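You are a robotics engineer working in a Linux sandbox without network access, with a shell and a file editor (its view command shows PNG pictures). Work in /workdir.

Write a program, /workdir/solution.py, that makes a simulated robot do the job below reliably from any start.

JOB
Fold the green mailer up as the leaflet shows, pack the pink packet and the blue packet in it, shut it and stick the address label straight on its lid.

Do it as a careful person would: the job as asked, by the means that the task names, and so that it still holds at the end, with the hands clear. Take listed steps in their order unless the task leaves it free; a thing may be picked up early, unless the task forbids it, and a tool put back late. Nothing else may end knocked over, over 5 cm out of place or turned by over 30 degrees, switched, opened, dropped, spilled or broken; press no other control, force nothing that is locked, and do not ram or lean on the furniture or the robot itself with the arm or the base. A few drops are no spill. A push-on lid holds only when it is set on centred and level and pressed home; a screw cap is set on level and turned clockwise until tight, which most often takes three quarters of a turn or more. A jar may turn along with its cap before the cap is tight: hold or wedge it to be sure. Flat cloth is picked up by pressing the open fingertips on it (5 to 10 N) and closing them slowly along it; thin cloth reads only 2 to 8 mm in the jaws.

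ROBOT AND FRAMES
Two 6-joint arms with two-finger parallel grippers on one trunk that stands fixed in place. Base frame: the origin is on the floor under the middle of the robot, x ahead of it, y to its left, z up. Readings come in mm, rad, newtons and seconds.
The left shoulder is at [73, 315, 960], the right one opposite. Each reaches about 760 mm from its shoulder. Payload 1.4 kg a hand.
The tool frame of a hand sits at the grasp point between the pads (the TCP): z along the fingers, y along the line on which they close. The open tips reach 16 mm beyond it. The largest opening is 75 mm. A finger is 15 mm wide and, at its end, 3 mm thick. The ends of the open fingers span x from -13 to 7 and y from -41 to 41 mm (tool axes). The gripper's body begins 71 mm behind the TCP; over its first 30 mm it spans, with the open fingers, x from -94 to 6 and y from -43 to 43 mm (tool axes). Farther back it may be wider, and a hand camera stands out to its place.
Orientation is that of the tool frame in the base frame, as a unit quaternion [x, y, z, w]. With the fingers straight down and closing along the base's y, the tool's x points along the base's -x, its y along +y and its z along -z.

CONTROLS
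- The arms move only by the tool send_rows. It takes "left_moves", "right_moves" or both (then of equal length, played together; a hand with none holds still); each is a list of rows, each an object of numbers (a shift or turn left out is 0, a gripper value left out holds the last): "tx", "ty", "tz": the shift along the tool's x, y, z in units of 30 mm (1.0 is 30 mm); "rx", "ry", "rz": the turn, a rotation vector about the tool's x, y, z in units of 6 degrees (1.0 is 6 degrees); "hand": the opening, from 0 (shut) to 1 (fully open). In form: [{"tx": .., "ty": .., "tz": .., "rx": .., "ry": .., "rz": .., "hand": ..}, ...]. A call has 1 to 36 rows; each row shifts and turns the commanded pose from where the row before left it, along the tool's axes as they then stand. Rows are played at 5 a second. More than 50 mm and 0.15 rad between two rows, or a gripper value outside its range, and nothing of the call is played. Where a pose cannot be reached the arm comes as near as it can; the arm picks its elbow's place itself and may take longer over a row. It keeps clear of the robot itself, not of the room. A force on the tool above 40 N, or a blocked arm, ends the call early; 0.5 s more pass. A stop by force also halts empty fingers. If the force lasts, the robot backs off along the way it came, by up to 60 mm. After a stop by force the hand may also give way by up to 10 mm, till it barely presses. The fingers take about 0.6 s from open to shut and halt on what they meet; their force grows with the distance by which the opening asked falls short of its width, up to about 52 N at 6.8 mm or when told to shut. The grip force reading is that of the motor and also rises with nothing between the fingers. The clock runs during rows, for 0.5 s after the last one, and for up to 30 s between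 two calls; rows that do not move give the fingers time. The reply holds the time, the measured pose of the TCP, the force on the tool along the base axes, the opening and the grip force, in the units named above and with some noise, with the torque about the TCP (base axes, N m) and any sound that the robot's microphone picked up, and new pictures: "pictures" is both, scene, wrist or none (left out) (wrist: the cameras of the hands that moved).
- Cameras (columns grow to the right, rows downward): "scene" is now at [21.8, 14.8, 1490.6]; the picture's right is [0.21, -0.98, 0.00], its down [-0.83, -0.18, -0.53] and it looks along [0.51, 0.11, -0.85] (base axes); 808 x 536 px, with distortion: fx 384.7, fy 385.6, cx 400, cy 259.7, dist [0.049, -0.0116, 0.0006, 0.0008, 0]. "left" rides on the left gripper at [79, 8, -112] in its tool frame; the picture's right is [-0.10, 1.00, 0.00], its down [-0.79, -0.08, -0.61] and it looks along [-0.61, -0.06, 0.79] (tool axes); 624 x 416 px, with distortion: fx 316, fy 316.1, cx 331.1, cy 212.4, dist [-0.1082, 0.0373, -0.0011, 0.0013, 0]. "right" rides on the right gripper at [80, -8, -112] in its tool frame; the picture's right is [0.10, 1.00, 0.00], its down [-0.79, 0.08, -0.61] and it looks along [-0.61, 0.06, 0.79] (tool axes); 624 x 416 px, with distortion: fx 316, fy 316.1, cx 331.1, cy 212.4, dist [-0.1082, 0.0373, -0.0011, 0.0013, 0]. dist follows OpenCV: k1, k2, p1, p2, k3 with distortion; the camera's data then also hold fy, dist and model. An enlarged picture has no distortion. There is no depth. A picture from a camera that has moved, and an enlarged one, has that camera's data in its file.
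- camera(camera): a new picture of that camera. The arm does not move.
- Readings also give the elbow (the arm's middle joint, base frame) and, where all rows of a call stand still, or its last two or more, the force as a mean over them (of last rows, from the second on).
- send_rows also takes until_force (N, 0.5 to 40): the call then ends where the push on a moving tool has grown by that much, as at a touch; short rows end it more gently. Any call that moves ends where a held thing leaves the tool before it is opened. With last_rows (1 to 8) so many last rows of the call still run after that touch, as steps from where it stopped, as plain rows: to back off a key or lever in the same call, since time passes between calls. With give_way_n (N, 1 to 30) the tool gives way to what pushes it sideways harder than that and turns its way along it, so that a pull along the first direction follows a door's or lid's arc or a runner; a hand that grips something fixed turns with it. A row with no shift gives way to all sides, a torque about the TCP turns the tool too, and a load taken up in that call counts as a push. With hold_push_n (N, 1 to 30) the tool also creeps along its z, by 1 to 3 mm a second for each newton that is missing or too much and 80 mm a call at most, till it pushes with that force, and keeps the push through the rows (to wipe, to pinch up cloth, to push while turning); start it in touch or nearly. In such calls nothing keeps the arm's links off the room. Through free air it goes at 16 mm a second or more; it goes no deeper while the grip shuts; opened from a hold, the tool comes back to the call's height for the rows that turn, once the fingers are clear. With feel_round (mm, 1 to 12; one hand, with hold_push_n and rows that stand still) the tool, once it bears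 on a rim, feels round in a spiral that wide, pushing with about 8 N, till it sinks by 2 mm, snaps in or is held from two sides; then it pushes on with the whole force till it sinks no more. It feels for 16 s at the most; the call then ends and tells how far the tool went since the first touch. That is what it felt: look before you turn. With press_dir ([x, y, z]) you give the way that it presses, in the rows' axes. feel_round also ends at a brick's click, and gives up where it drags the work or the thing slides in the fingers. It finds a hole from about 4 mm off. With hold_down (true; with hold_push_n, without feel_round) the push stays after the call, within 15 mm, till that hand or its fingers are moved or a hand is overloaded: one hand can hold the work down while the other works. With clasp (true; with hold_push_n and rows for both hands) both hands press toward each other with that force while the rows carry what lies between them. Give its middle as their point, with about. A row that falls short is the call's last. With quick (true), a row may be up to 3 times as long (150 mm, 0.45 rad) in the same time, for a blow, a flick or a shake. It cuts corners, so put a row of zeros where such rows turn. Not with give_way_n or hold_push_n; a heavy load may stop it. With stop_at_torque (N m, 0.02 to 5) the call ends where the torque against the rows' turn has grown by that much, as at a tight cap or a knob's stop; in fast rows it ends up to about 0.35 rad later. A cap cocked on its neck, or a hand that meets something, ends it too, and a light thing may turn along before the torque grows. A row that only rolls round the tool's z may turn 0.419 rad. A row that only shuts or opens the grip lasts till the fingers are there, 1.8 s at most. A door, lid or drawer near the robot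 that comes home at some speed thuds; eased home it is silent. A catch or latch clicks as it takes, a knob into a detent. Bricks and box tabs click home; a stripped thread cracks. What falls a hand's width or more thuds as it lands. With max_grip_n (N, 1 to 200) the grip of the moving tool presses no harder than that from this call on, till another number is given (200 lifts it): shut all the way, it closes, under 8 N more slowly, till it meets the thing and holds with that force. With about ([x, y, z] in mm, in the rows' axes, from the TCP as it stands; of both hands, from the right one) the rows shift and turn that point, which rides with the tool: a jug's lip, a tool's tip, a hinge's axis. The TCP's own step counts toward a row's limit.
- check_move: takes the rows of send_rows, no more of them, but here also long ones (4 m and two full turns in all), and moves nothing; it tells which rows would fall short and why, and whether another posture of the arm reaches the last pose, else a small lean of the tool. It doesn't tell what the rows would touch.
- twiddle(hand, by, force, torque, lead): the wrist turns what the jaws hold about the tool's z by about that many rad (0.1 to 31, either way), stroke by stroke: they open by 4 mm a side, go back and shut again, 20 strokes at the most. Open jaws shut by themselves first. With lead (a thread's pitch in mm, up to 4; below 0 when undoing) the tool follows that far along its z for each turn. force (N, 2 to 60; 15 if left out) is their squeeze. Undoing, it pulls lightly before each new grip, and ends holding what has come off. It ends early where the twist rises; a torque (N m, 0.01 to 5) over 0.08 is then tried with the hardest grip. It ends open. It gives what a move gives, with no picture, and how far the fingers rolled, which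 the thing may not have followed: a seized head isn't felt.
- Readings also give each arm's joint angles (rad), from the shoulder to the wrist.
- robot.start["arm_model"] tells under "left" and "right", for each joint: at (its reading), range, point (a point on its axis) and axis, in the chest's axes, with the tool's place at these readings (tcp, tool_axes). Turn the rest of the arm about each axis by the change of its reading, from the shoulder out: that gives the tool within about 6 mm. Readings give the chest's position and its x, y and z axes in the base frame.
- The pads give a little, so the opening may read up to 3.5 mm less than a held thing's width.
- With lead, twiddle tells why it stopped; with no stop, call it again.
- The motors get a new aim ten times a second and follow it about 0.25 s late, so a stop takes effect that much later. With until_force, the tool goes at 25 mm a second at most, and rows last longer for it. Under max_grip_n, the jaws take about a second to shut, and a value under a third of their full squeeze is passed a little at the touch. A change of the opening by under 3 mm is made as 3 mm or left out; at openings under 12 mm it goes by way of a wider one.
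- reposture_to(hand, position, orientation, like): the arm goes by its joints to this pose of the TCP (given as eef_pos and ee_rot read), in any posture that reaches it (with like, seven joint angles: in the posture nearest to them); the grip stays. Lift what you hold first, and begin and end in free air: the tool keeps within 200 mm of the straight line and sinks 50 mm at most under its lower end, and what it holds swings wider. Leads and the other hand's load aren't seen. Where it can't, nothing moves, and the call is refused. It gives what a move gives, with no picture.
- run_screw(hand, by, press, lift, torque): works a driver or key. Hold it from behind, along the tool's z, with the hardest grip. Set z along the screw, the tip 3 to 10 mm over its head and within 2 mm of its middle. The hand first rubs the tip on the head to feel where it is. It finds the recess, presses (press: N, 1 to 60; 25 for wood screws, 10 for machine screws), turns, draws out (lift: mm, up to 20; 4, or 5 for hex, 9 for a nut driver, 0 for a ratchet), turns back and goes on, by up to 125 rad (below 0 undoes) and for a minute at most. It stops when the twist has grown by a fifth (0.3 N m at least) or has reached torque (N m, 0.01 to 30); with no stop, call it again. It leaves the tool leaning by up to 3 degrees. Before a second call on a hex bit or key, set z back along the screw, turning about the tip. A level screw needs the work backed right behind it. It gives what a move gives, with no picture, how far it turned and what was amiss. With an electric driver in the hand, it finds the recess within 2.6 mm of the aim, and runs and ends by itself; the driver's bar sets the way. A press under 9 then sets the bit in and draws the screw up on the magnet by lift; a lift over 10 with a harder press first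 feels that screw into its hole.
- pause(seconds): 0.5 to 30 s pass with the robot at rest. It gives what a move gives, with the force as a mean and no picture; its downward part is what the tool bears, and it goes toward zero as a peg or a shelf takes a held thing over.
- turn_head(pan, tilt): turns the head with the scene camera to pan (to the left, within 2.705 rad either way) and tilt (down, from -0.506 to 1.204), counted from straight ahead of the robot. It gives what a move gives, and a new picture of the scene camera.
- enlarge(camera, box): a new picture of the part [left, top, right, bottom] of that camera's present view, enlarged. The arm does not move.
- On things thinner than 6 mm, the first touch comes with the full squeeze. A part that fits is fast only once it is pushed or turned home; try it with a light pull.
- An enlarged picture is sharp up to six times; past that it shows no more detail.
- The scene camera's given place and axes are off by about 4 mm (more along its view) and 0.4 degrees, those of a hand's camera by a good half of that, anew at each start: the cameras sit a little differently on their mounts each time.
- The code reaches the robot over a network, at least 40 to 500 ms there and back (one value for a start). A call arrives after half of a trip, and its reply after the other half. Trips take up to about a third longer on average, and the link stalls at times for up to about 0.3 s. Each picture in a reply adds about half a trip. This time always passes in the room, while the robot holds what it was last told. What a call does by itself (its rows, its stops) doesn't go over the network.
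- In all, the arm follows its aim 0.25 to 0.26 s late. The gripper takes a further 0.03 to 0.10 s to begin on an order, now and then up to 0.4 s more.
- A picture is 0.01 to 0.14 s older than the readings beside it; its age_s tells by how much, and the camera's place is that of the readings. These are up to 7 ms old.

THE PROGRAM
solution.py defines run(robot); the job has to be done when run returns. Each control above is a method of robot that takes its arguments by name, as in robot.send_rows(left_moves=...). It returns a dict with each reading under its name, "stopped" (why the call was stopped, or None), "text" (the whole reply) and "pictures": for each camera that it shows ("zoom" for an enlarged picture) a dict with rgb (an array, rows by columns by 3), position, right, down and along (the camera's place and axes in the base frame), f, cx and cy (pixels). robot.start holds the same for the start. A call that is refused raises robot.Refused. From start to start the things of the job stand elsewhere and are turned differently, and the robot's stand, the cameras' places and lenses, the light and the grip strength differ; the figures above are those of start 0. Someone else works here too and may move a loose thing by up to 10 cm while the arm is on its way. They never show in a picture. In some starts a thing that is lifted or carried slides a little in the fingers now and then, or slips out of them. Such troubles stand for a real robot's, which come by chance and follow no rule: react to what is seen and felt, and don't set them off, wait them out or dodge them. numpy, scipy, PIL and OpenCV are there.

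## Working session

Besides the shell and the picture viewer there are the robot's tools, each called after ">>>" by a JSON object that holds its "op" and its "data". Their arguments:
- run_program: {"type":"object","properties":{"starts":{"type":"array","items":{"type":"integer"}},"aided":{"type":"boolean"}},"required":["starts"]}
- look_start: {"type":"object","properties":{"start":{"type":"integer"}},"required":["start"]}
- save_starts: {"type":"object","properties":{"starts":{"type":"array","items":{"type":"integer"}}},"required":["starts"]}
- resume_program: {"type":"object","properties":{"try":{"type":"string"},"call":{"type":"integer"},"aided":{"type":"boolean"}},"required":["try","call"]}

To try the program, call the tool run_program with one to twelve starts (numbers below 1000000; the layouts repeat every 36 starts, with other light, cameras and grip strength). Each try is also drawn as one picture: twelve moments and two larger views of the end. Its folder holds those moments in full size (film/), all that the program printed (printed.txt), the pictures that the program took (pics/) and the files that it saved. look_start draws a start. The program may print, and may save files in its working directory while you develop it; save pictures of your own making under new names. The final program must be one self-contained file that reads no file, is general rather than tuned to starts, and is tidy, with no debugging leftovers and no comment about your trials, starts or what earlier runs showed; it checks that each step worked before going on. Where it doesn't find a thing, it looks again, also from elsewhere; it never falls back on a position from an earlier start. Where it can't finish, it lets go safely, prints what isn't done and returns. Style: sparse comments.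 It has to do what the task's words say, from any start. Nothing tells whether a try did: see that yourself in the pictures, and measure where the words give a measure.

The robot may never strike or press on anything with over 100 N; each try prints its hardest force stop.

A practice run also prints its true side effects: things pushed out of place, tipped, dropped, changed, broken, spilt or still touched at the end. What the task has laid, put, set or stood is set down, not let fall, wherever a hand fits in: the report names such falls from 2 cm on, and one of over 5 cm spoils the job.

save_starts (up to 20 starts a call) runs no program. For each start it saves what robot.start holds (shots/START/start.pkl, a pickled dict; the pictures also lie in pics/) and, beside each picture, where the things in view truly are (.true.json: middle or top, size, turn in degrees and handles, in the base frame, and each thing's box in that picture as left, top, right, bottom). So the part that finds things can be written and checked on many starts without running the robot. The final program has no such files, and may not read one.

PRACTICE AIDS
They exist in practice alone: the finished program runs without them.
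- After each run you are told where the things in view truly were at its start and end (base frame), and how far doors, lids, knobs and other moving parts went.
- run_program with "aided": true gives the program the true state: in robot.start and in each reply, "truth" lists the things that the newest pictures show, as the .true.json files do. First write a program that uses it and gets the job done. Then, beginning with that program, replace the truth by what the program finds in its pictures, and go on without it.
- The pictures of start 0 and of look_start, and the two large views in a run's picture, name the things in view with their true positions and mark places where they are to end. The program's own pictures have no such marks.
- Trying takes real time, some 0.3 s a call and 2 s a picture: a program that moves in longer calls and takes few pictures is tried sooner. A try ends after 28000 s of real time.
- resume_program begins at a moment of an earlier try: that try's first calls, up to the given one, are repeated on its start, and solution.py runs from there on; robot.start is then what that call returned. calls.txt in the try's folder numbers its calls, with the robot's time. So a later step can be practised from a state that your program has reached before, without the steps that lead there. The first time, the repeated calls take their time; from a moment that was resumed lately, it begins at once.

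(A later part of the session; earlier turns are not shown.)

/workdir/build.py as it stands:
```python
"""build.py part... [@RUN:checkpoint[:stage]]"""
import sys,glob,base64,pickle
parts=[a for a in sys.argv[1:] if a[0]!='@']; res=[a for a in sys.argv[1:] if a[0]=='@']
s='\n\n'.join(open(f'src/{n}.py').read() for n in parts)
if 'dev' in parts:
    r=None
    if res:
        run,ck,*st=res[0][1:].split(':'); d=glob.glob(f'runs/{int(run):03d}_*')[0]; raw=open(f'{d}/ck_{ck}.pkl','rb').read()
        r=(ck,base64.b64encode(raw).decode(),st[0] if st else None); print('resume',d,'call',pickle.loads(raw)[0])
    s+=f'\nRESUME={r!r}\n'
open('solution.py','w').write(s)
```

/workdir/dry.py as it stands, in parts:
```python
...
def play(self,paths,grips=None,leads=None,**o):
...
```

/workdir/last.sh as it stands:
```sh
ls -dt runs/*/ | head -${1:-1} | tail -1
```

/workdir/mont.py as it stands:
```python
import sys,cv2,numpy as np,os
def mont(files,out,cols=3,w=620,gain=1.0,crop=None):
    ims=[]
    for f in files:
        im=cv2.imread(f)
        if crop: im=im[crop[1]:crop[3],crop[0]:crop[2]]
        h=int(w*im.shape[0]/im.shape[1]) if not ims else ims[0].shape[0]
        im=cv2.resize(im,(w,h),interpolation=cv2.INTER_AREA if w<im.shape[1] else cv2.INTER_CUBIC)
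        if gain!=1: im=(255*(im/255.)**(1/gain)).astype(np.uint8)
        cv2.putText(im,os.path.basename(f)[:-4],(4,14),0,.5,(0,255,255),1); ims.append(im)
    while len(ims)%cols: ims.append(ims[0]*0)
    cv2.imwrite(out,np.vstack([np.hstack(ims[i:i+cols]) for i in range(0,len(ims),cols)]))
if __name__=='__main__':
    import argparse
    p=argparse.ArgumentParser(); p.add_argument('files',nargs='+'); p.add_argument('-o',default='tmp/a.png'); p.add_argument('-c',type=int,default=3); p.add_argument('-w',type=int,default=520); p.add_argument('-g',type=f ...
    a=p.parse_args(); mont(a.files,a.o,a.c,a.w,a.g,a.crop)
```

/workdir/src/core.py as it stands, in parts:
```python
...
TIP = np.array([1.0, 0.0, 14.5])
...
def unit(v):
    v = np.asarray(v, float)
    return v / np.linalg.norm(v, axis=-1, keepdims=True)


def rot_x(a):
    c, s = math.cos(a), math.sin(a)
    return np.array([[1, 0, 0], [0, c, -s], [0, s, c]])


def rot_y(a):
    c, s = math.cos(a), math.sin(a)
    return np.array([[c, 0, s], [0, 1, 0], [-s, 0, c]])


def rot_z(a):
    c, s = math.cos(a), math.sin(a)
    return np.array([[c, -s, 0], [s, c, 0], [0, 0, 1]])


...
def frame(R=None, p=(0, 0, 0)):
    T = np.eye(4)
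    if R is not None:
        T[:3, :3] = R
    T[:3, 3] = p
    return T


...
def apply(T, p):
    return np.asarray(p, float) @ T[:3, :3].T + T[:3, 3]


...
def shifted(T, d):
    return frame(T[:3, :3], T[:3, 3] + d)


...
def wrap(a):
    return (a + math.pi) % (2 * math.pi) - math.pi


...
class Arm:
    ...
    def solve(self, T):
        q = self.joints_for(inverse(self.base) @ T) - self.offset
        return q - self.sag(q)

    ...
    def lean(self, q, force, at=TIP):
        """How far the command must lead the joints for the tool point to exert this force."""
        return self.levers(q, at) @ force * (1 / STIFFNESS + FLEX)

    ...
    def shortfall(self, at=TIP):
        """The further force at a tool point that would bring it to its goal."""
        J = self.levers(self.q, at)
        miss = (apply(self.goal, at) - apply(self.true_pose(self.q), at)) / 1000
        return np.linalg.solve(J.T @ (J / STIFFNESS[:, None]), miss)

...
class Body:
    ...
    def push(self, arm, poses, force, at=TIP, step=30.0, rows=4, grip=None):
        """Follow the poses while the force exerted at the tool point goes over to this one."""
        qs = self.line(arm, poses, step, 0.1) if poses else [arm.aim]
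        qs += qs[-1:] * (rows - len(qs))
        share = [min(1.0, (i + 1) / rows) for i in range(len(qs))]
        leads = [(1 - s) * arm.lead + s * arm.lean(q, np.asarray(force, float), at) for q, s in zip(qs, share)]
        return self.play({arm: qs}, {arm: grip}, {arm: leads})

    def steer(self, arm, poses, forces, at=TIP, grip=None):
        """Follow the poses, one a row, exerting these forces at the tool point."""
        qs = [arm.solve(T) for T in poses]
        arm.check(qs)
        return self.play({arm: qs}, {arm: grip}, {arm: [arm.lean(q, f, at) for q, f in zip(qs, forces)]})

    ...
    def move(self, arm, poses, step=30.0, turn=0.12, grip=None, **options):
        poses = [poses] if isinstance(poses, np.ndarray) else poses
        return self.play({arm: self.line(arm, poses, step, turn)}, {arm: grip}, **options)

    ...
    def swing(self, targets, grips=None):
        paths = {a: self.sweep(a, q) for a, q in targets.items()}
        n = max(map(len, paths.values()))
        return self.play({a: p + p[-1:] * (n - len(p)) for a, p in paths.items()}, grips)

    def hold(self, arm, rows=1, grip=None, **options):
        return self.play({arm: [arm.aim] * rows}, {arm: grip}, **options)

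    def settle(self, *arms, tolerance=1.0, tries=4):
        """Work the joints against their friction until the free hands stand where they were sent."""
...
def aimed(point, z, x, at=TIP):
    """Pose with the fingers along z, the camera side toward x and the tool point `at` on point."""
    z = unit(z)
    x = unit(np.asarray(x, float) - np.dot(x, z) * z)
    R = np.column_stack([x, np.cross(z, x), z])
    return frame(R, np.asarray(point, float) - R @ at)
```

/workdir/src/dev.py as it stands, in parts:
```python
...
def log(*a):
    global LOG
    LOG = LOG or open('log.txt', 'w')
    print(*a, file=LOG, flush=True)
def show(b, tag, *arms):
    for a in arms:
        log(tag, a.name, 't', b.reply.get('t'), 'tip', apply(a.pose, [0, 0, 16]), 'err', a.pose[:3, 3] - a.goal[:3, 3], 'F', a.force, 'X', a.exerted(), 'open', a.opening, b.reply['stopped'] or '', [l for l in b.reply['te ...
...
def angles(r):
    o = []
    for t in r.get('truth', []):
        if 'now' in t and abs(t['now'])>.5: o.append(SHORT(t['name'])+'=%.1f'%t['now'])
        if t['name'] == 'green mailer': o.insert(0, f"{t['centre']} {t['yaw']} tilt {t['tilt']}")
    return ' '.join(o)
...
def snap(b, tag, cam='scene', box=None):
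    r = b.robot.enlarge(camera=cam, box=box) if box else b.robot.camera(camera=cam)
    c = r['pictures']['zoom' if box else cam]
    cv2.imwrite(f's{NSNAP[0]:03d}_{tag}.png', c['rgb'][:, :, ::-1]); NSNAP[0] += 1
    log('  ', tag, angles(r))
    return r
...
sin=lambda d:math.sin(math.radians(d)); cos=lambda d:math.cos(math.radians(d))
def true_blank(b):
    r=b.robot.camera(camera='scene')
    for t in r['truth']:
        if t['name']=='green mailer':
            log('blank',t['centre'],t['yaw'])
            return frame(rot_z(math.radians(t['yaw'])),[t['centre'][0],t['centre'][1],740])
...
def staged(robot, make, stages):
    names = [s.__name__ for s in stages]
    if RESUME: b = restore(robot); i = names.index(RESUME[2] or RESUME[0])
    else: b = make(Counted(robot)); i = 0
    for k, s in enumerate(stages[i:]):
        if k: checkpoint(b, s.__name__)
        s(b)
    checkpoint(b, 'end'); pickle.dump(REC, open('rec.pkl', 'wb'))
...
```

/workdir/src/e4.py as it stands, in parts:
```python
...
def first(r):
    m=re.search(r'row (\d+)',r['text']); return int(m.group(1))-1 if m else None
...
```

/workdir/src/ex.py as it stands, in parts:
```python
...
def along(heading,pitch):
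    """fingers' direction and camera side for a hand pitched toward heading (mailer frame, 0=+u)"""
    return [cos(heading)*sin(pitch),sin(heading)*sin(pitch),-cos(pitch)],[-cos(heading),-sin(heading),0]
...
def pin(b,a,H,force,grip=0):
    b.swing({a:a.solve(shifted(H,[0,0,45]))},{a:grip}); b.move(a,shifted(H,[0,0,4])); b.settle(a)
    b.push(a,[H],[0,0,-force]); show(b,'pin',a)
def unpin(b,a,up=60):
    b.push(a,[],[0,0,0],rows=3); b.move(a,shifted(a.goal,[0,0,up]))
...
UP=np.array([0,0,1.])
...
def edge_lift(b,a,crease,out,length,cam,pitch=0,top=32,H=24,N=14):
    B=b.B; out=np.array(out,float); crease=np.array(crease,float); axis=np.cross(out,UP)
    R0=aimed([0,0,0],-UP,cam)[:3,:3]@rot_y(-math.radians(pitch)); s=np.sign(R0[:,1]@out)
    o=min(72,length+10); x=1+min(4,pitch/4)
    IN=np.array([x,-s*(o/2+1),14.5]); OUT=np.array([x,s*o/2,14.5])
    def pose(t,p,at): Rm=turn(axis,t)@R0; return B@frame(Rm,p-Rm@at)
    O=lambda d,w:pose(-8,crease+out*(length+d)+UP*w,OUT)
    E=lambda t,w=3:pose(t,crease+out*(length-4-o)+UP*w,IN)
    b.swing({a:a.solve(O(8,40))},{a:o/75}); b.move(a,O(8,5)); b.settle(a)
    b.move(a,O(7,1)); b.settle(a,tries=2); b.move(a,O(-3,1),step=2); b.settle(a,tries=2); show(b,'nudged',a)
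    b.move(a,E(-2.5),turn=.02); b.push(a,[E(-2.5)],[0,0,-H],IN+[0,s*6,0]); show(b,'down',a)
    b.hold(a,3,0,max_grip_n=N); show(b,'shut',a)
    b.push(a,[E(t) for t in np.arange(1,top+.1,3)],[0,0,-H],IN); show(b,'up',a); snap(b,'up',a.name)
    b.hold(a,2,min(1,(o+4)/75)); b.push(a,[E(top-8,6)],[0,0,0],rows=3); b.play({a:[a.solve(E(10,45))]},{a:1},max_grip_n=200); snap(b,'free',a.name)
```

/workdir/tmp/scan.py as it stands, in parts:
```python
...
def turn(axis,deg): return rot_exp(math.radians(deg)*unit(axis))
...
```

View /workdir/tmp/a.png

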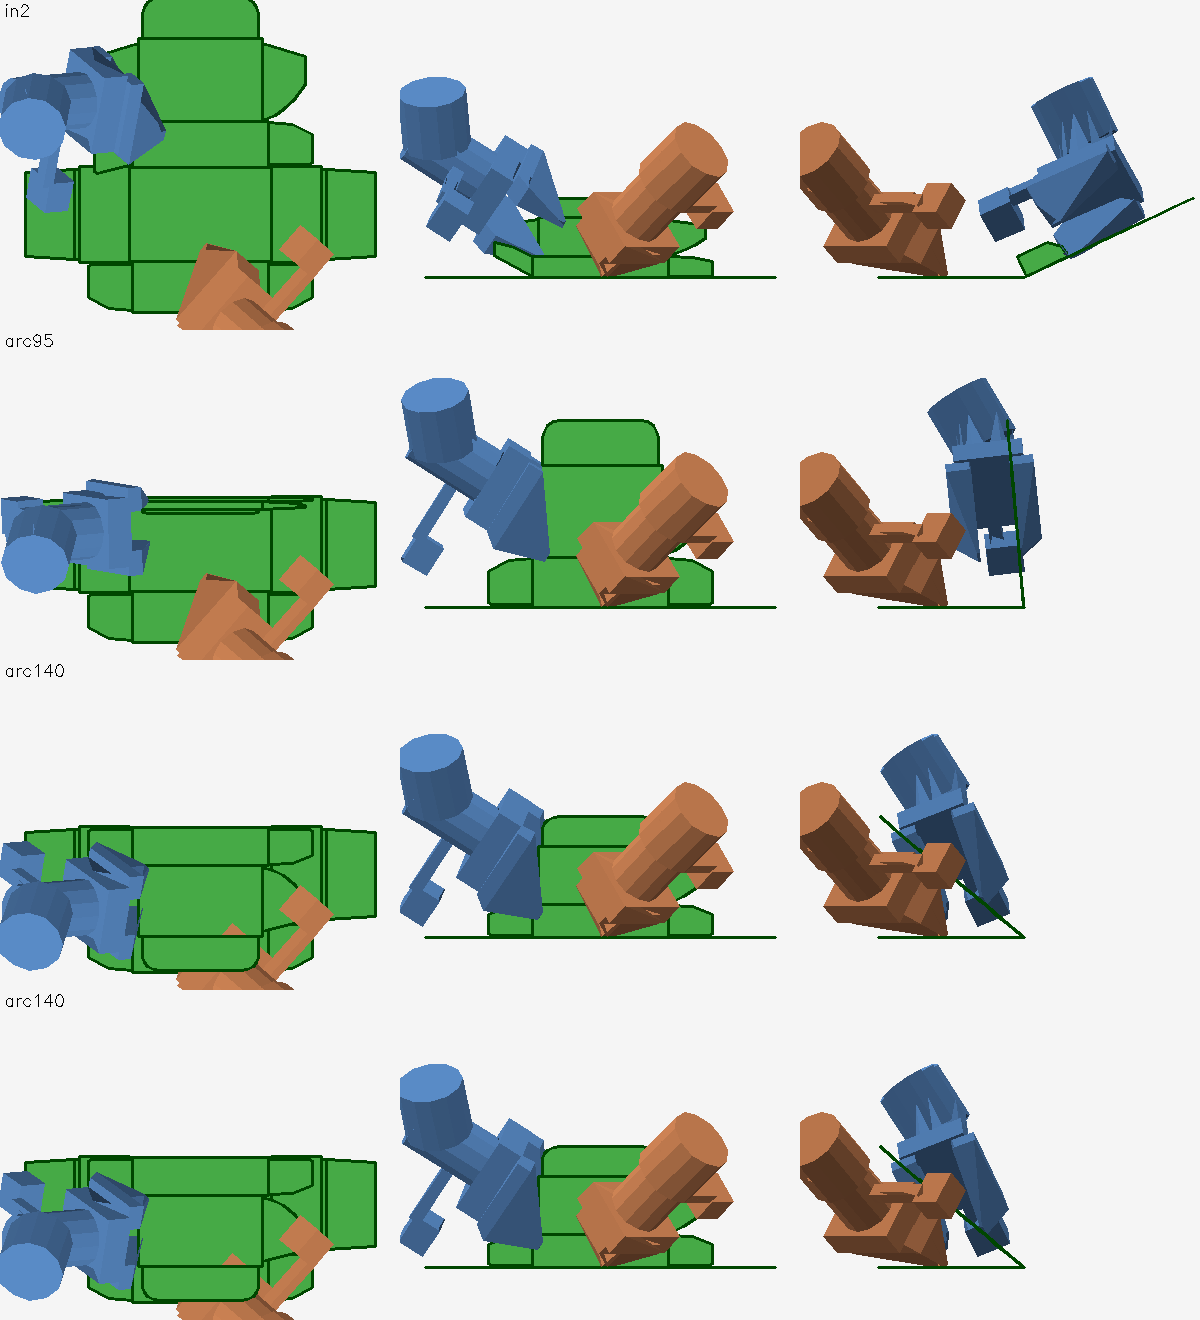

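```bash
cd /workdir && cat > src/e11.py <<'E'
def lift(b):
    L,R=b.arms
    b.swing({R:R.solve(b.B@aimed([150,-60,120],[-.4,.4,-.7],[1,1,0]))})
    edge_lift(b,L,[-98,59,0],[0,1,0],60.5,[-1,0,0],pitch=12,top=50); b.B=true_blank(b)
def back(b):
    L,R=b.arms; B=b.B; b.angles={'back':20}
    pin(b,R,B@aimed([20,-40,3],[-sin(55)*.9,sin(55)*.43,-cos(55)],[-.43,-.9,0]),18)
    def Hd(p,el,yaw=-5): return B@aimed(p,[cos(el)*cos(yaw),cos(el)*sin(yaw),-sin(el)],[0,-1,0])
    def Fk(th,u=-70,rho=54): return Hd(np.array([u,59,1.5])+turn([1,0,0],th)@[0,rho,-(3+4*sin(th))],np.interp(th,[20,40,90,140],[26,18,20,45]))
    b.swing({L:L.solve(Hd([-155,120,60],27))},{L:0}); b.move(L,Hd([-150,120,8],27)); b.settle(L); show(b,'before',L)
    b.move(L,[Hd([-100,118,8],27),Hd([-80,113,10],27)],step=5); show(b,'in',L); snap(b,'in','left')
    b.move(L,[Fk(25)],step=5,turn=.04); b.angles={'back':25}; show(b,'in2',L); snap(b,'in2','left')
    a0=25; F=np.array([0,0,.5]); M=lambda a:min(a-15,.44*a+5); W=lambda a:B[:3,:3]@rot_x(math.radians(a))
    for a1 in(45,70,95,120,140,140):
        an=np.linspace(a0,a1,6)[1:]
        b.steer(L,[Fk(a) for a in an],[W(a)@(F*M(a)/M(a0)) for a in an])
        F=F*M(a1)/M(a0)+.6*W(a1).T@L.shortfall(); F=np.clip(F,[-2,-5,0],[2,2,9]); a0=a1; log('F',F)
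        b.angles={'back':a1}; show(b,'arc%d'%a1,L); snap(b,'arc%d'%a1)
    b.robot.pause(seconds=30); snap(b,'dwell')
    b.push(L,[Fk(a) for a in(130,120,110,100,90,80,70)],[0,0,0],rows=7); b.angles['back']=82
    T=Fk(70); b.move(L,shifted(T,-80*T[:3,2])); show(b,'out',L); snap(b,'out'); unpin(b,R); snap(b,'free'); b.B=true_blank(b)
def run(robot): staged(robot,make,[lift,back])
E
python3 build.py core blank dev cal25 ex e11 @28:edge:lift && python3 dry.py arc45 arc140 2>&1 | tail -20
```

```text
resume runs/028_start25 call 5
Traceback (most recent call last):
  File "/workdir/dry.py", line 92, in <module>
    try: G['run'](Fake())
         ~~~~~~~~^^^^^^^^
  File "<string>", line 535, in run
  File "<string>", line 454, in staged
  File "<string>", line 517, in lift
  File "<string>", line 506, in edge_lift
  File "<string>", line 292, in move
  File "<string>", line 288, in line
  File "<string>", line 185, in check
sol.Failed: the left arm does not reach (joints [0.44, 1.43, 0.25, 1.52, 1.34, -1.09])
```

```bash
cd /workdir && sed -i 's/pitch=12,top=50/pitch=22,top=50/' src/e11.py && sed -i 's/O=lambda d,w:pose(-8,/O=lambda d,w:pose(-6,/' src/ex.py && python3 build.py core blank dev cal25 ex e11 @28:edge:lift && python3 dry.py arc45 arc140 2>&1 | tail -20
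```

```text
resume runs/028_start25 call 5
nudged: slackR=0.20(6) table=50(l.finger+1) plate=74(r.body) hands=97(body/body) slackL=0.31(4) [l.finger+1~back:3] [l.finger+1~(back ear, -1):-2] [l.finger-1~(outer, -1):4]
down: slackL=0.53(4) table=50(l.finger+1) plate=74(r.body) [l.finger+1~back:2] [l.finger+1~(back ear, -1):-3] [l.finger-1~(outer, -1):1]
shut: slackL=0.71(4) table=53(l.finger+1) plate=74(r.body) [l.finger+1~back:3] [l.finger+1~(back ear, -1):-2] [l.finger-1~back:3] [l.finger-1~(back ear, -1):-1]
up: slackL=0.70(3) table=42(l.finger-1) plate=74(r.body)
== back: slackL=0.70(3) table=14(l.finger-1) plate=74(r.body)
pin: slackR=0.30(6) table=15(r.body) plate=60(r.camera) hands=80(body/finger+1) [r.finger-1~front:2]
Traceback (most recent call last):
  File "/workdir/dry.py", line 92, in <module>
    try: G['run'](Fake())
         ~~~~~~~~^^^^^^^^
  File "<string>", line 535, in run
  File "<string>", line 454, in staged
  File "<string>", line 523, in back
  File "<string>", line 292, in move
  File "<string>", line 288, in line
  File "<string>", line 185, in check
sol.Failed: the left arm does not reach (joints [0.01, 1.62, 0.25, 1.46, 0.5, -0.1])
```

```bash
cd /workdir && cat >> src/ex.py <<'E'
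def place(b,x,y,yaw,pts=((-125,0),(125,0)),H=6):
    B=b.B; y0=math.atan2(B[1,0],B[0,0]); y1=math.radians(yaw)
    def at(s): return frame(rot_z(y0+s*wrap(y1-y0)),B[:3,3]+s*(np.array([x,y,740])-B[:3,3]))
    def Q(a,s,w): return a.solve(aimed(apply(at(s),[*pts[a.side<0],w]),[.25,-.25*a.side,-1],[-1,0,0]))
    def go(ss,ws,fs):
        P={a:[Q(a,s,w) for s,w in zip(ss,ws)] for a in b.arms}
        def F(a,s,f):
            d=apply(at(s+.01),[*pts[a.side<0],0])-apply(at(s),[*pts[a.side<0],0]); return f*(unit(d)*.5*(0<s<=1)*(len(set(ss))>1)-UP)
        b.play(P,None,{a:[a.lean(q,F(a,s,f)) for q,s,f in zip(P[a],ss,fs)] for a in b.arms})
    b.swing({a:Q(a,0,50) for a in b.arms},{a:0 for a in b.arms})
    go([0]*5,[30,15,6,3,3],[0,0,0,H/2,H]); go(list(np.linspace(0,1,11)[1:])+[1,1],[3]*12,[H]*12); show(b,'dragged',*b.arms); go([1]*5,[3,3,20,45,70],[H/2,0,0,0,0])
    b.B=at(1); b.B=true_blank(b)
E
python3 - <<'E'
s=open('/workdir/src/e11.py').read()
s=s.replace("def run(robot): staged(robot,make,[lift,back])","def first(b): b.B=frame(rot_z(-math.pi/2),[390,-8.6,740]); place(b,410,0,-72)\ndef run(robot): staged(robot,make,[first,lift,back])").replace('pitch=22','pitch=10').replace('yaw=-5','yaw=0')
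open('/workdir/src/e11.py','w').write(s)
E
python3 build.py core blank dev cal25 ex e11 && python3 dry.py arc45 arc140 2>&1 | tail -20
```

```text
dragged: slackL=0.18(4) slackR=0.38(4) table=51(l.finger+1) hands=190(finger-1/body) plate=78(l.camera) [l.finger+1~(outer, -1):-0] [l.finger-1~(outer, -1):-0] [r.finger+1~(back ear, 1):1] [r.finger+1~(outer, 1):-1] [r.finger-1~(back ear, 1):0] [r.finger-1~(outer, 1):-1]
== lift: slackL=0.92(3) slackR=1.09(4) table=51(l.finger+1) plate=78(l.camera) hands=201(finger-1/finger+1)
nudged: slackR=-0.29(6) table=57(l.finger+1) plate=86(l.camera) hands=175(finger-1/finger-1) slackL=0.50(4) [l.finger+1~back:2] [l.finger+1~(back ear, -1):-2]
down: slackL=0.67(4) table=58(l.finger+1) plate=116(r.body) [l.finger+1~back:1] [l.finger+1~(back ear, -1):-3] [l.finger-1~(outer, -1):-1]
shut: slackL=0.85(4) table=60(l.finger+1) plate=116(r.body) [l.finger+1~back:3] [l.finger+1~(back ear, -1):-2] [l.finger-1~back:3] [l.finger-1~(back ear, -1):-1]
up: slackL=0.81(3) table=47(l.finger-1) plate=108(l.motor) hands=124(body/finger+1)
== back: slackL=0.81(3) table=19(l.finger-1) plate=108(l.motor) hands=124(body/finger+1)
pin: slackR=-0.19(6) table=15(r.body) plate=97(r.camera) hands=62(finger-1/finger+1) [r.finger-1~front:2]
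before: slackL=0.50(5) table=7(l.body) plate=103(r.camera) hands=77(body/body) [r.finger-1~front:2]
in: slackL=0.51(5) table=7(l.body) plate=103(r.camera) hands=122(finger+1/finger+1) [l.finger+1~back:2] [l.finger+1~(back ear, -1):-11] [l.finger+1~(wing, -1):3] [l.finger-1~back:-2] [l.finger-1~(back ear, -1):-6] [l.finger-1~(wing, -1):-11] [r.finger-1~front:2]
in2: slackL=0.55(5) table=11(l.body) plate=103(r.camera) hands=122(finger+1/finger+1) [l.finger+1~back:-5] [l.finger+1~lid:3] [l.finger+1~(back ear, -1):-10] [l.finger+1~(wing, -1):-2] [l.finger-1~back:-5] [l.finger-1~lid:-4] [l.finger-1~(back ear, -1):-2] [l.finger-1~(wing, -1):-14] [r.finger-1~front:2]
arc45: slackL=0.45(5) table=15(l.body) plate=103(r.camera) hands=122(finger-1/finger-1) [l.finger+1~back:-4] [l.finger+1~(back ear, -1):-13] [l.finger-1~back:-6] [l.finger-1~lid:-1] [l.finger-1~(back ear, -1):-6] [l.finger-1~(wing, -1):-11] [l.body~(wing, -1):2] [r.finger-1~front:2]
arc70: slackL=0.46(5) table=15(r.body) plate=103(r.camera) hands=112(finger+1/finger-1) [l.finger+1~back:-4] [l.finger+1~(back ear, -1):-12] [l.finger-1~back:-6] [l.finger-1~lid:-1] [l.finger-1~(back ear, -1):-5] [l.finger-1~(wing, -1):-7] [l.body~(wing, -1):1] [r.finger-1~front:2]
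arc95: slackL=0.48(5) table=15(r.body) plate=103(r.camera) hands=111(finger+1/finger+1) [l.finger+1~back:-4] [l.finger+1~lid:3] [l.finger+1~(back ear, -1):-9] [l.finger-1~back:-3] [l.finger-1~lid:-2] [l.finger-1~(back ear, -1):-2] [l.finger-1~(wing, -1):-10] [l.body~(wing, -1):2] [r.finger-1~front:2]
arc120: slackL=0.57(5) table=15(r.body) plate=103(r.camera) hands=99(finger-1/finger+1) [l.finger+1~back:-2] [l.finger+1~lid:1] [l.finger+1~(back ear, -1):-2] [l.finger+1~(wing, -1):0] [l.finger-1~back:0] [l.finger-1~lid:1] [l.finger-1~(wing, -1):1] [r.finger+1~(back ear, 1):4] [r.finger+1~(wing, 1):-3] [r.finger-1~front:2] [r.body~(wing, 1):-11]
arc140: slackL=0.78(5) table=15(r.body) plate=103(r.camera) hands=81(finger+1/finger+1) [l.finger+1~back:0] [l.finger+1~lid:2] [l.finger+1~(back ear, -1):1] [l.finger+1~(wing, -1):3] [l.finger-1~back:1] [l.finger-1~lid:2] [l.finger-1~(wing, -1):3] [r.finger+1~back:-2] [r.finger+1~lid:-8] [r.finger+1~(back ear, 1):-4] [r.finger+1~(wing, 1):-15] [r.finger-1~front:2] [r.finger-1~(back ear, 1):-5] [r.finger-1~(wing, 1):4] [r.body~lid:-7] [r.body~(wing, 1):-18] [r.motor~(wing, 1):-21]
arc140: slackL=0.92(5) table=15(r.body) plate=103(r.camera) hands=81(finger+1/finger+1) [l.finger+1~back:0] [l.finger+1~lid:2] [l.finger+1~(back ear, -1):1] [l.finger+1~(wing, -1):3] [l.finger-1~back:1] [l.finger-1~lid:2] [l.finger-1~(wing, -1):3] [r.finger+1~back:-2] [r.finger+1~lid:-8] [r.finger+1~(back ear, 1):-4] [r.finger+1~(wing, 1):-15] [r.finger-1~front:2] [r.finger-1~(back ear, 1):-5] [r.finger-1~(wing, 1):4] [r.body~lid:-7] [r.body~(wing, 1):-18] [r.motor~(wing, 1):-21]
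out: slackL=0.39(5) table=15(r.body) plate=103(r.camera) hands=91(finger+1/finger+1) [r.finger-1~front:2]
== end: slackR=0.68(5) table=15(r.body) plate=100(r.camera)
```

```bash
cd /workdir && python3 - <<'E'
s=open('/workdir/src/e11.py').read()
s=s.replace("aimed([20,-40,3],[-sin(55)*.9,sin(55)*.43,-cos(55)],[-.43,-.9,0])","aimed([-10,-40,3],[-sin(52)*.5,sin(52)*.87,-cos(52)],[.87,.5,0])").replace("aimed([150,-60,120],[-.4,.4,-.7],[1,1,0])","aimed([100,-80,120],[-.3,.5,-.7],[1,.3,0])")
open('/workdir/src/e11.py','w').write(s)
E
python3 build.py core blank dev cal25 ex e11 && python3 dry.py arc45 arc140 2>&1 | tail -11 | sed 's/\[l.finger[^]]*\]//g'
```

```text
before: slackL=0.50(5) table=7(l.body) plate=3(r.fore) hands=94(body/finger-1) [r.finger+1~front:1]
in: slackL=0.51(5) table=7(l.body) plate=3(r.fore) hands=117(camera/body)       [r.finger+1~front:1]
in2: slackL=0.55(5) table=11(l.body) plate=3(r.fore) hands=110(finger-1/finger+1)         [r.finger+1~front:1]
arc45: slackL=0.45(5) table=15(l.body) plate=3(r.fore) hands=111(finger+1/finger+1)       [l.body~(wing, -1):2] [r.finger+1~front:1]
arc70: slackL=0.46(5) table=19(r.finger+1) plate=3(r.fore) hands=102(camera/body)       [l.body~(wing, -1):1] [r.finger+1~front:1]
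arc95: slackL=0.48(5) table=19(r.finger+1) plate=3(r.fore) hands=87(camera/body)        [l.body~(wing, -1):2] [r.finger+1~front:1]
arc120: slackL=0.57(5) table=19(r.finger+1) plate=3(r.fore) hands=75(camera/body)        [r.finger+1~front:1]
arc140: slackL=0.78(5) table=19(r.finger+1) plate=3(r.fore) hands=65(camera/body)        [r.finger+1~front:1] [r.camera~(wing, 1):-3]
arc140: slackL=0.92(5) table=19(r.finger+1) plate=3(r.fore) hands=65(camera/body)        [r.finger+1~front:1] [r.camera~(wing, 1):-3]
out: slackL=0.39(5) table=19(r.finger+1) plate=3(r.fore) hands=67(camera/body) [r.finger+1~front:1]
== end: slackR=0.40(4) table=19(r.finger+1) plate=3(r.fore) hands=146(finger-1/finger-1)
```

```bash
cd /workdir && sed -i 's/\[-sin(52)\*.5,sin(52)\*.87,-cos(52)\],\[.87,.5,0\]/[-sin(50)*.55,sin(50)*.83,-cos(50)],[.95,.3,0]/' src/e11.py && python3 build.py core blank dev cal25 ex e11 && python3 dry.py 2>&1 | grep -E "^(pin|arc140)" | sed 's/\[l.finger[^]]*\]//g'
```

```text
pin: slackR=0.44(3) table=19(r.finger+1) plate=14(r.fore) hands=52(finger-1/finger-1) [r.finger+1~front:4]
arc140: slackL=0.78(5) table=19(r.finger+1) plate=14(r.fore) hands=56(camera/body)        [r.finger+1~front:4] [r.camera~(wing, 1):2]
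arc140: slackL=0.92(5) table=19(r.finger+1) plate=14(r.fore) hands=56(camera/body)        [r.finger+1~front:4] [r.camera~(wing, 1):2]
```

>>> {"op": "run_program", "data": {"starts": [25], "aided": true}}

```text
start 25: the program ran to its end; ended at 111 s after 57 calls; force stops 0; side effects: order box is still touched; picture: runs/037_start25/film.png
truly, at the start (base frame, mm): green mailer middle [390.0, -9.0, 742.0], turned -90.0 degrees; pink packet middle [367.0, 291.0, 749.0], turned -114.0 degrees; green mailer inside top [394.0, -9.0, 743.0], turned -90.0 degrees; blue packet middle [596.0, 221.0, 749.0], turned 99.0 degrees; address label middle [543.0, -362.0, 815.0], turned -86.0 degrees; green mailer right front ear middle [301.0, -120.0, 742.0], turned to -0.0 degrees (shut 90.0, open 0.0); green mailer right outer wall middle [390.0, -129.0, 742.0], turned to 0.0 degrees (shut 90.0, open 0.0); green mailer right wall top middle [390.0, -163.0, 742.0], turned to -0.0 degrees (shut 90.0, open 0.0); green mailer right inner wall middle [390.0, -198.0, 742.0], turned to -0.0 degrees (shut 90.0, open 0.0); green mailer front wall middle [300.0, -9.0, 742.0], turned to -0.0 degrees (shut 90.0, open 0.0); green mailer left front ear middle [301.0, 102.0, 742.0], turned to 0.0 degrees (shut 90.0, open 0.0); green mailer right back ear middle [479.0, -120.0, 742.0], turned to -0.0 degrees (shut 90.0, open 0.0); green mailer left wall top middle [390.0, 146.0, 742.0], turned to -0.0 degrees (shut 90.0, open 0.0); green mailer left outer wall middle [390.0, 111.0, 742.0], turned to 0.0 degrees (shut 90.0, open 0.0); green mailer left inner wall middle [390.0, 181.0, 742.0], turned to -0.0 degrees (shut 90.0, open 0.0); green mailer back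 wall middle [481.0, -8.0, 742.0], turned to -0.1 degrees (shut 90.0, open 0.0)
truly, at the end (base frame, mm): green mailer middle [388.0, -20.0, 742.0], turned -78.0 degrees; pink packet middle [367.0, 291.0, 749.0], turned -114.0 degrees; green mailer inside top [392.0, -19.0, 743.0], turned -78.0 degrees; blue packet middle [613.0, 184.0, 749.0], turned 110.0 degrees; address label middle [543.0, -362.0, 815.0], turned -86.0 degrees; green mailer front wall middle [300.0, -39.0, 742.0], turned to 0.0 degrees (shut 90.0, open 0.0); green mailer left back ear middle [451.0, 108.0, 742.0], turned to 0.1 degrees (shut 90.0, open 0.0); green mailer right front ear middle [324.0, -147.0, 742.0], turned to 0.0 degrees (shut 90.0, open 0.0); green mailer left front ear middle [277.0, 70.0, 742.0], turned to 0.1 degrees (shut 90.0, open 0.0); green mailer right outer wall middle [413.0, -137.0, 742.0], turned to 0.0 degrees (shut 90.0, open 0.0); green mailer left lid wing middle [542.0, 117.0, 742.0], turned to 0.1 degrees (shut 90.0, open 0.0); green mailer left inner wall middle [347.0, 165.0, 742.0], turned to 0.0 degrees (shut 90.0, open 0.0); green mailer left wall top middle [355.0, 132.0, 742.0], turned to 0.2 degrees (shut 90.0, open 0.0); green mailer left outer wall middle [362.0, 98.0, 742.0], turned to 0.0 degrees (shut 90.0, open 0.0); green mailer back wall middle [476.0, 0.0, 742.0], turned to -0.0 degrees (shut 90.0, open 0.0); green mailer right wall top middle [421.0, -171.0, 742.0], turned to 0.1 degrees (shut 90.0, open 0.0)
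truly, parts that move: green mailer right front ear turns from 90 (shut) to 0 (open) degrees: -0 at the start, -0 to -0 on the way, 0 at the end; green mailer right outer wall turns from 90 (shut) to 0 (open) degrees: 0 at the start, 0 to 0 on the way, 0 at the end; green mailer right wall top turns from 90 (shut) to 0 (open) degrees: -0 at the start, -0 to 0.1 on the way, 0.1 at the end; green mailer right inner wall turns from 90 (shut) to 0 (open) degrees: -0 at the start, -0 to -0 on the way, 0 at the end; green mailer front wall turns from 90 (shut) to 0 (open) degrees: -0 at the start, -0 to -0 on the way, 0 at the end; green mailer left front ear turns from 90 (shut) to 0 (open) degrees: 0 at the start, 0 to 0.1 on the way, 0.1 at the end; green mailer right back ear turns from 90 (shut) to 0 (open) degrees: -0 at the start, -0 to -0 on the way, 0 at the end; green mailer left wall top turns from 90 (shut) to 0 (open) degrees: -0 at the start, -0 to 0.2 on the way, 0.2 at the end
```

```bash
cd /workdir && d=$(sh last.sh); cut -c1-230 $d/log.txt | head -30; ls $d; python3 mont.py $d/s000* $d/s001* $d/s002* $d/s005* -c 2 -w 560
```

```text
dragged left t 7.5 tip [374.1 121.7 742.2] err [1.4 3.1 0.4] F [4.  1.3 7.5] X [-2.9 -1.8 -8.5] open 0.0  
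dragged right t 7.5 tip [ 428.9 -125.3  741.1] err [-19.8  -6.4  -0.4] F [-6.7 -3.  10.1] X [ 5.5  2.8 -9.4] open 0.0  
blank [400.0, -2.0, 742.0] -80.0
== ck lift call 5 t 9.4
nudged left t 27.0 tip [464.2 105.7 744.2] err [0.4 0.7 0.4] F [ 3.  -0.3  0.1] X [-0.7 -0.6  0.7] open 70.8  
down left t 29.9 tip [462.9 106.4 739.1] err [-0.7  1.2 -1.5] F [ 0.3  0.6 23.8] X [  2.6   0.2 -22.9] open 71.1  
shut left t 35.9 tip [462.9 107.2 738.9] err [-0.6  2.  -1.6] F [-1.1  1.1 23.1] X [  2.7   0.2 -23.3] open 69.7  
up left t 40.1 tip [426.4 104.9 738. ] err [-24.2   2.3 -30.4] F [-0.9 -3.5 16.6] X [  0.4   2.4 -17.6] open 0.0  
   up [400.0, -2.0, 742.0] -80.0 tilt 0
   free [401.0, -3.0, 742.0] -79.0 tilt 0
blank [401.0, -3.0, 742.0] -79.0
== ck back call 26 t 45.8
!! 51.3 right hand out of reach, approached as far as the arm can: row 7 (row 7: the arm would meet the robot's body; short by 17.0 mm and 0.052 rad)
pin right t 51.3 tip [353.5   1.1 735.8] err [ 0.7 -0.6  0. ] F [-1.9  0.8 14.7] X [-0.5 -0.4  0.5] open 0.0  
before left t 57.5 tip [492.5 167.4 746.9] err [ 1.   1.4 -0.4] F [-2.   0.7  1. ] X [-0.4 -0.5  0. ] open 0.0  
in left t 61.3 tip [496.7  98.4 745. ] err [-1.1  2.4 -4.3] F [ 3.1  0.2 -1.5] X [ 1.  -1.5 -0.4] open 0.0  
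   in [401.0, -3.0, 741.0] -79.0 tilt 0
in2 left t 62.9 tip [495.   88.7 753.7] err [-1.7  3.1 -5.6] F [ 1.1  0.  -1.7] X [ 0.7 -1.5  0.8] open 0.0  
   in2 [401.0, -3.0, 741.0] -79.0 tilt 0
F [-0.   0.3  0.8]
arc45 left t 64.7 tip [483.8  81.4 775.8] err [-4.2 -2.3  0.5] F [ 2.7  0.7 -2. ] X [-0.2  0.3  0.2] open 0.0  
   arc45 [401.0, -3.0, 741.0] -79.0 tilt 0
F [-0.   0.6  0.5]
arc70 left t 66.6 tip [466.4  79.7 789.3] err [-4.5 -0.7 -0.3] F [ 1.1 -0.3 -1.6] X [-0.2 -0.4 -0.3] open 0.0  
   arc70 [401.0, -3.0, 741.0] -79.0 tilt 0
F [0.2 0.6 0. ]
arc95 left t 68.5 tip [444.2  76.3 794.8] err [-4.5  0.1 -0.7] F [ 2.4 -0.5 -1.3] X [-0.  -0.9 -0.8] open 0.0  
   arc95 [401.0, -3.0, 741.0] -79.0 tilt 0
F [0.  0.6 0. ]
arc120 left t 70.3 tip [422.6  71.2 790.4] err [-3.  -0.6 -0.3] F [-0.1 -0.6 -1.3] X [-0.6 -0.2 -0.8] open 0.0  
calls.txt
ck_back.pkl
ck_end.pkl
ck_lift.pkl
film
film.png
log.txt
pics
printed.txt
rec.pkl
s000_up.png
s001_free.png
s002_in.png
s003_in2.png
s004_arc45.png
s005_arc70.png
s006_arc95.png
s007_arc120.png
s008_arc140.png
s009_arc140.png
s010_dwell.png
s011_out.png
s012_free.png
solution.py
```

View /workdir/tmp/a.png

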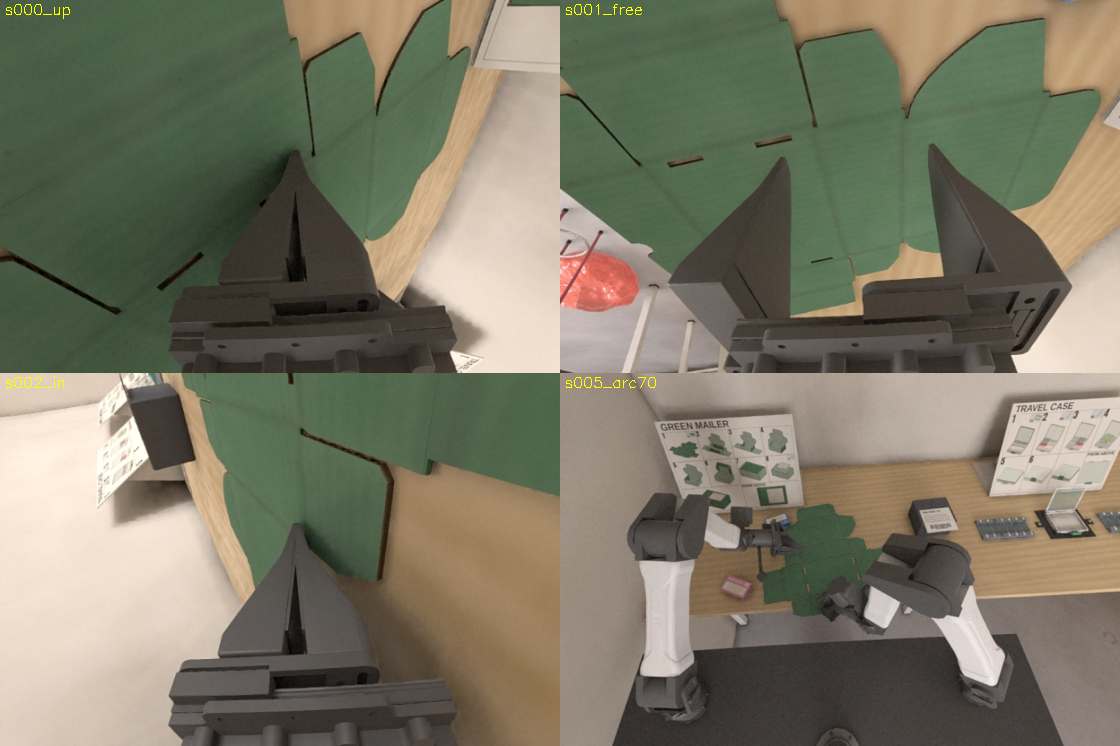

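```bash
cd /workdir
cat >> src/ex.py <<'E'
def arc(b,a,pose,stops,W,M,F,lo,hi,at=TIP,key=None,cam='scene',gain=.6):
    F=np.array(F,float)
    for a0,a1 in zip(stops,stops[1:]):
        an=np.linspace(a0,a1,6 if a1!=a0 else 3)[1:]
        b.steer(a,[pose(t) for t in an],[W(t)@(F*M(t)/M(a0)) for t in an],at)
        F=np.clip(F*M(a1)/M(a0)+gain*W(a1).T@a.shortfall(at),lo,hi); log('F',F)
        if key: b.angles[key]=a1
        show(b,'arc%d'%a1,a)
        if cam: snap(b,'arc%d'%a1,cam)
    return F
E
cat > src/e12.py <<'E'
def first(b): b.B=frame(rot_z(-math.pi/2),[390,-8.6,740]); place(b,425,0,-70); place(b,422,0,-72)
def lift(b):
    L,R=b.arms
    b.swing({L:L.solve(b.B@aimed([-120,20,90],*along(0,35)))})
    edge_lift(b,R,[45,-59,0],[0,-1,0],63.2,[1,0,0],top=32); b.B=true_blank(b)
def front(b):
    L,R=b.arms; B=b.B; b.angles={'front':12}
    o=26; P=np.array([1,o/2,14.5]); al=30
    Rm=aimed([0,0,0],[0,sin(al),-cos(al)],[1,0,0])[:3,:3]@rot_y(-math.radians(20))
    E=lambda v,w:B@frame(Rm,np.array([36,v,w])-Rm@P)
    b.swing({R:R.solve(E(-135,50))},{R:o/75})
    pin(b,L,B@aimed([-10,27,3],*along(0,43)),20,0)
    b.move(R,E(-130,6)); b.settle(R); show(b,'front',R)
    def A(a):
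        s=min(15,a*.7)
        if a+al<90: return -59-63*cos(a)+s*sin(al)-1.5*sin(a),1.5+63*sin(a)-s*cos(al)-1.5*cos(a)
        return -59-(63-s)*cos(a)-1.5*sin(a),1.5+(63-s)*sin(a)-1.5*cos(a)
    b.move(R,E(-118,6),step=4); show(b,'in',R)
    arc(b,R,lambda a:E(*A(a)),(16,35,60,90,120,138,138),lambda a:B[:3,:3]@rot_x(-math.radians(a)),lambda a:.44*a+5,[0,1,1],[-3,0,0],[3,8,12],P,'front',None)
    snap(b,'top','right'); b.robot.pause(seconds=30); snap(b,'dwell','right')
    b.push(R,[E(*A(a)) for a in(120,100,80)],[0,0,0],P,step=10,rows=8); b.move(R,E(-90,100)); b.angles['front']=85; show(b,'off',R); snap(b,'off','right'); unpin(b,L,80); b.B=true_blank(b)
def raise_base(b):
    L,R=b.arms; B=b.B
    pin(b,L,B@aimed([-45,74,3],*along(10,42)),16,0)
    def G(phi,lean,rho=42):
        h=np.array([36,59-118*cos(phi),1.5+118*sin(phi)]); d=np.array([0,sin(lean),cos(lean)])
        return B@aimed(h+rho*d,-d*cos(15)-np.array([sin(15),0,0]),[1,0,0],[0,0,0])
    b.swing({R:R.solve(G(0,-10,100))},{R:.5}); b.move(R,G(0,-10),step=15); b.settle(R); b.hold(R,3,0); show(b,'pinch',R)
    arc(b,R,lambda p:G(p,-10+p*.45),(0,20,40,58,58),lambda a:B[:3,:3]@rot_x(-math.radians(a)),lambda a:.44*a+5,[0,0,.4],[-3,-3,0],[3,3,6],np.zeros(3),None,'scene')
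    b.push(R,[G(p,-10+p*.45) for p in(45,30,15,0)],[0,0,0],step=12,rows=8); b.hold(R,3,.5); b.move(R,G(0,-10,100)); unpin(b,L,90); b.angles['back']=25; snap(b,'free'); b.B=true_blank(b)
def back(b):
    L,R=b.arms; B=b.B
    pin(b,R,B@aimed([142,-5,3],*along(180,32)),20,.6)
    def Hd(p,el,yaw=0): return B@aimed(p,[cos(el)*cos(yaw),cos(el)*sin(yaw),-sin(el)],[0,-1,0])
    def Fk(th,u=-70,rho=54): return Hd(np.array([u,59,1.5])+turn([1,0,0],th)@[0,rho,-(3+4*sin(th))],np.interp(th,[20,40,90,140],[32,22,22,45]))
    b.swing({L:L.solve(Hd([-155,120,90],33))},{L:0}); b.move(L,Hd([-150,120,18],33)); b.settle(L); show(b,'before',L)
    b.move(L,[Hd([-100,116,14],33),Hd([-80,112,14],33)],step=6); show(b,'in',L); snap(b,'in','left')
    b.move(L,[Fk(28)],step=5,turn=.04); b.angles['back']=28; show(b,'in2',L); snap(b,'in2','left')
    arc(b,L,Fk,(28,45,70,95,120,138,138),lambda a:B[:3,:3]@rot_x(math.radians(a)),lambda a:min(a-20,.44*a+5),[0,0,.5],[-2,-5,0],[2,2,9],key='back')
    b.robot.pause(seconds=30); snap(b,'dwell')
    b.push(L,[Fk(a) for a in(130,120,110,100,90,80,70)],[0,0,0],rows=7); b.angles['back']=82
    T=Fk(70); b.move(L,shifted(T,-90*T[:3,2])); show(b,'out',L); snap(b,'out'); unpin(b,R,90); snap(b,'free'); b.B=true_blank(b)
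def run(robot): staged(robot,make,[first,lift,front,raise_base,back])
E
python3 build.py core blank dev cal25 ex e12 && python3 dry.py 2>&1 | sed 's/\[[lr].finger[^]]*\]//g' | grep -v "^arc[1-9][0-9]:"
```

```text
dragged: slackL=0.18(4) slackR=0.38(4) table=51(l.finger+1) hands=190(finger-1/body) plate=89(l.camera)    
dragged: slackL=0.98(3) slackR=1.05(4) table=51(l.finger+1) plate=89(l.camera) hands=198(finger-1/finger+1)    
== lift: slackL=0.98(3) slackR=1.06(4) table=51(l.finger+1) plate=90(l.camera) hands=201(finger-1/finger+1)
nudged: slackL=1.01(3) table=62(r.finger+1) plate=88(r.finger+1) hands=45(finger-1/finger-1) slackR=0.94(6) 
down: slackR=0.93(6) table=62(r.finger+1) plate=117(r.body) hands=45(finger-1/body) 
shut: slackR=0.93(4) table=65(r.finger+1) plate=122(r.body) hands=45(finger-1/body)  
up: slackR=0.26(4) table=62(r.finger-1) plate=128(r.body) hands=28(finger+1/fore)
== front: slackR=0.26(4) table=43(r.finger-1) plate=117(r.finger+1) hands=28(finger-1/wrist)
pin: slackR=0.43(3) table=18(l.camera) plate=38(r.body) hands=34(finger-1/body) slackL=1.06(3)
front: slackR=0.41(3) table=18(l.camera) plate=40(r.body) hands=56(body/finger-1) 
in: slackR=0.42(3) table=18(l.camera) plate=43(r.wrist) hands=54(body/finger-1) 
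arc120: slackR=0.72(3) table=18(l.camera) plate=113(r.body) hands=10(body/finger-1) 
arc138: slackR=0.78(6) table=18(l.camera) plate=134(r.body) hands=-0(body/finger-1) 
arc138: slackR=0.78(6) table=18(l.camera) plate=143(r.body) hands=-0(body/finger-1) 
off: slackR=0.66(3) table=18(l.camera) plate=100(r.finger+1) hands=5(body/finger-1)
== raise_base: slackL=1.07(5) table=18(l.camera) plate=100(r.finger+1) hands=44(body/finger-1)
pin: slackL=1.09(5) table=21(l.camera) plate=100(r.finger+1) hands=76(body/body)  
pinch: slackR=0.75(3) table=21(l.camera) plate=101(r.finger+1) hands=46(body/finger-1)    
Traceback (most recent call last):
  File "/workdir/dry.py", line 92, in <module>
    try: G['run'](Fake())
         ~~~~~~~~^^^^^^^^
  File "<string>", line 578, in run
  File "<string>", line 454, in staged
  File "<string>", line 564, in raise_base
  File "<string>", line 528, in arc
  File "<string>", line 277, in steer
  File "<string>", line 185, in check
sol.Failed: the right arm does not reach (joints [0.59, 1.25, 0.23, 1.78, 1.19, -1.34])
```

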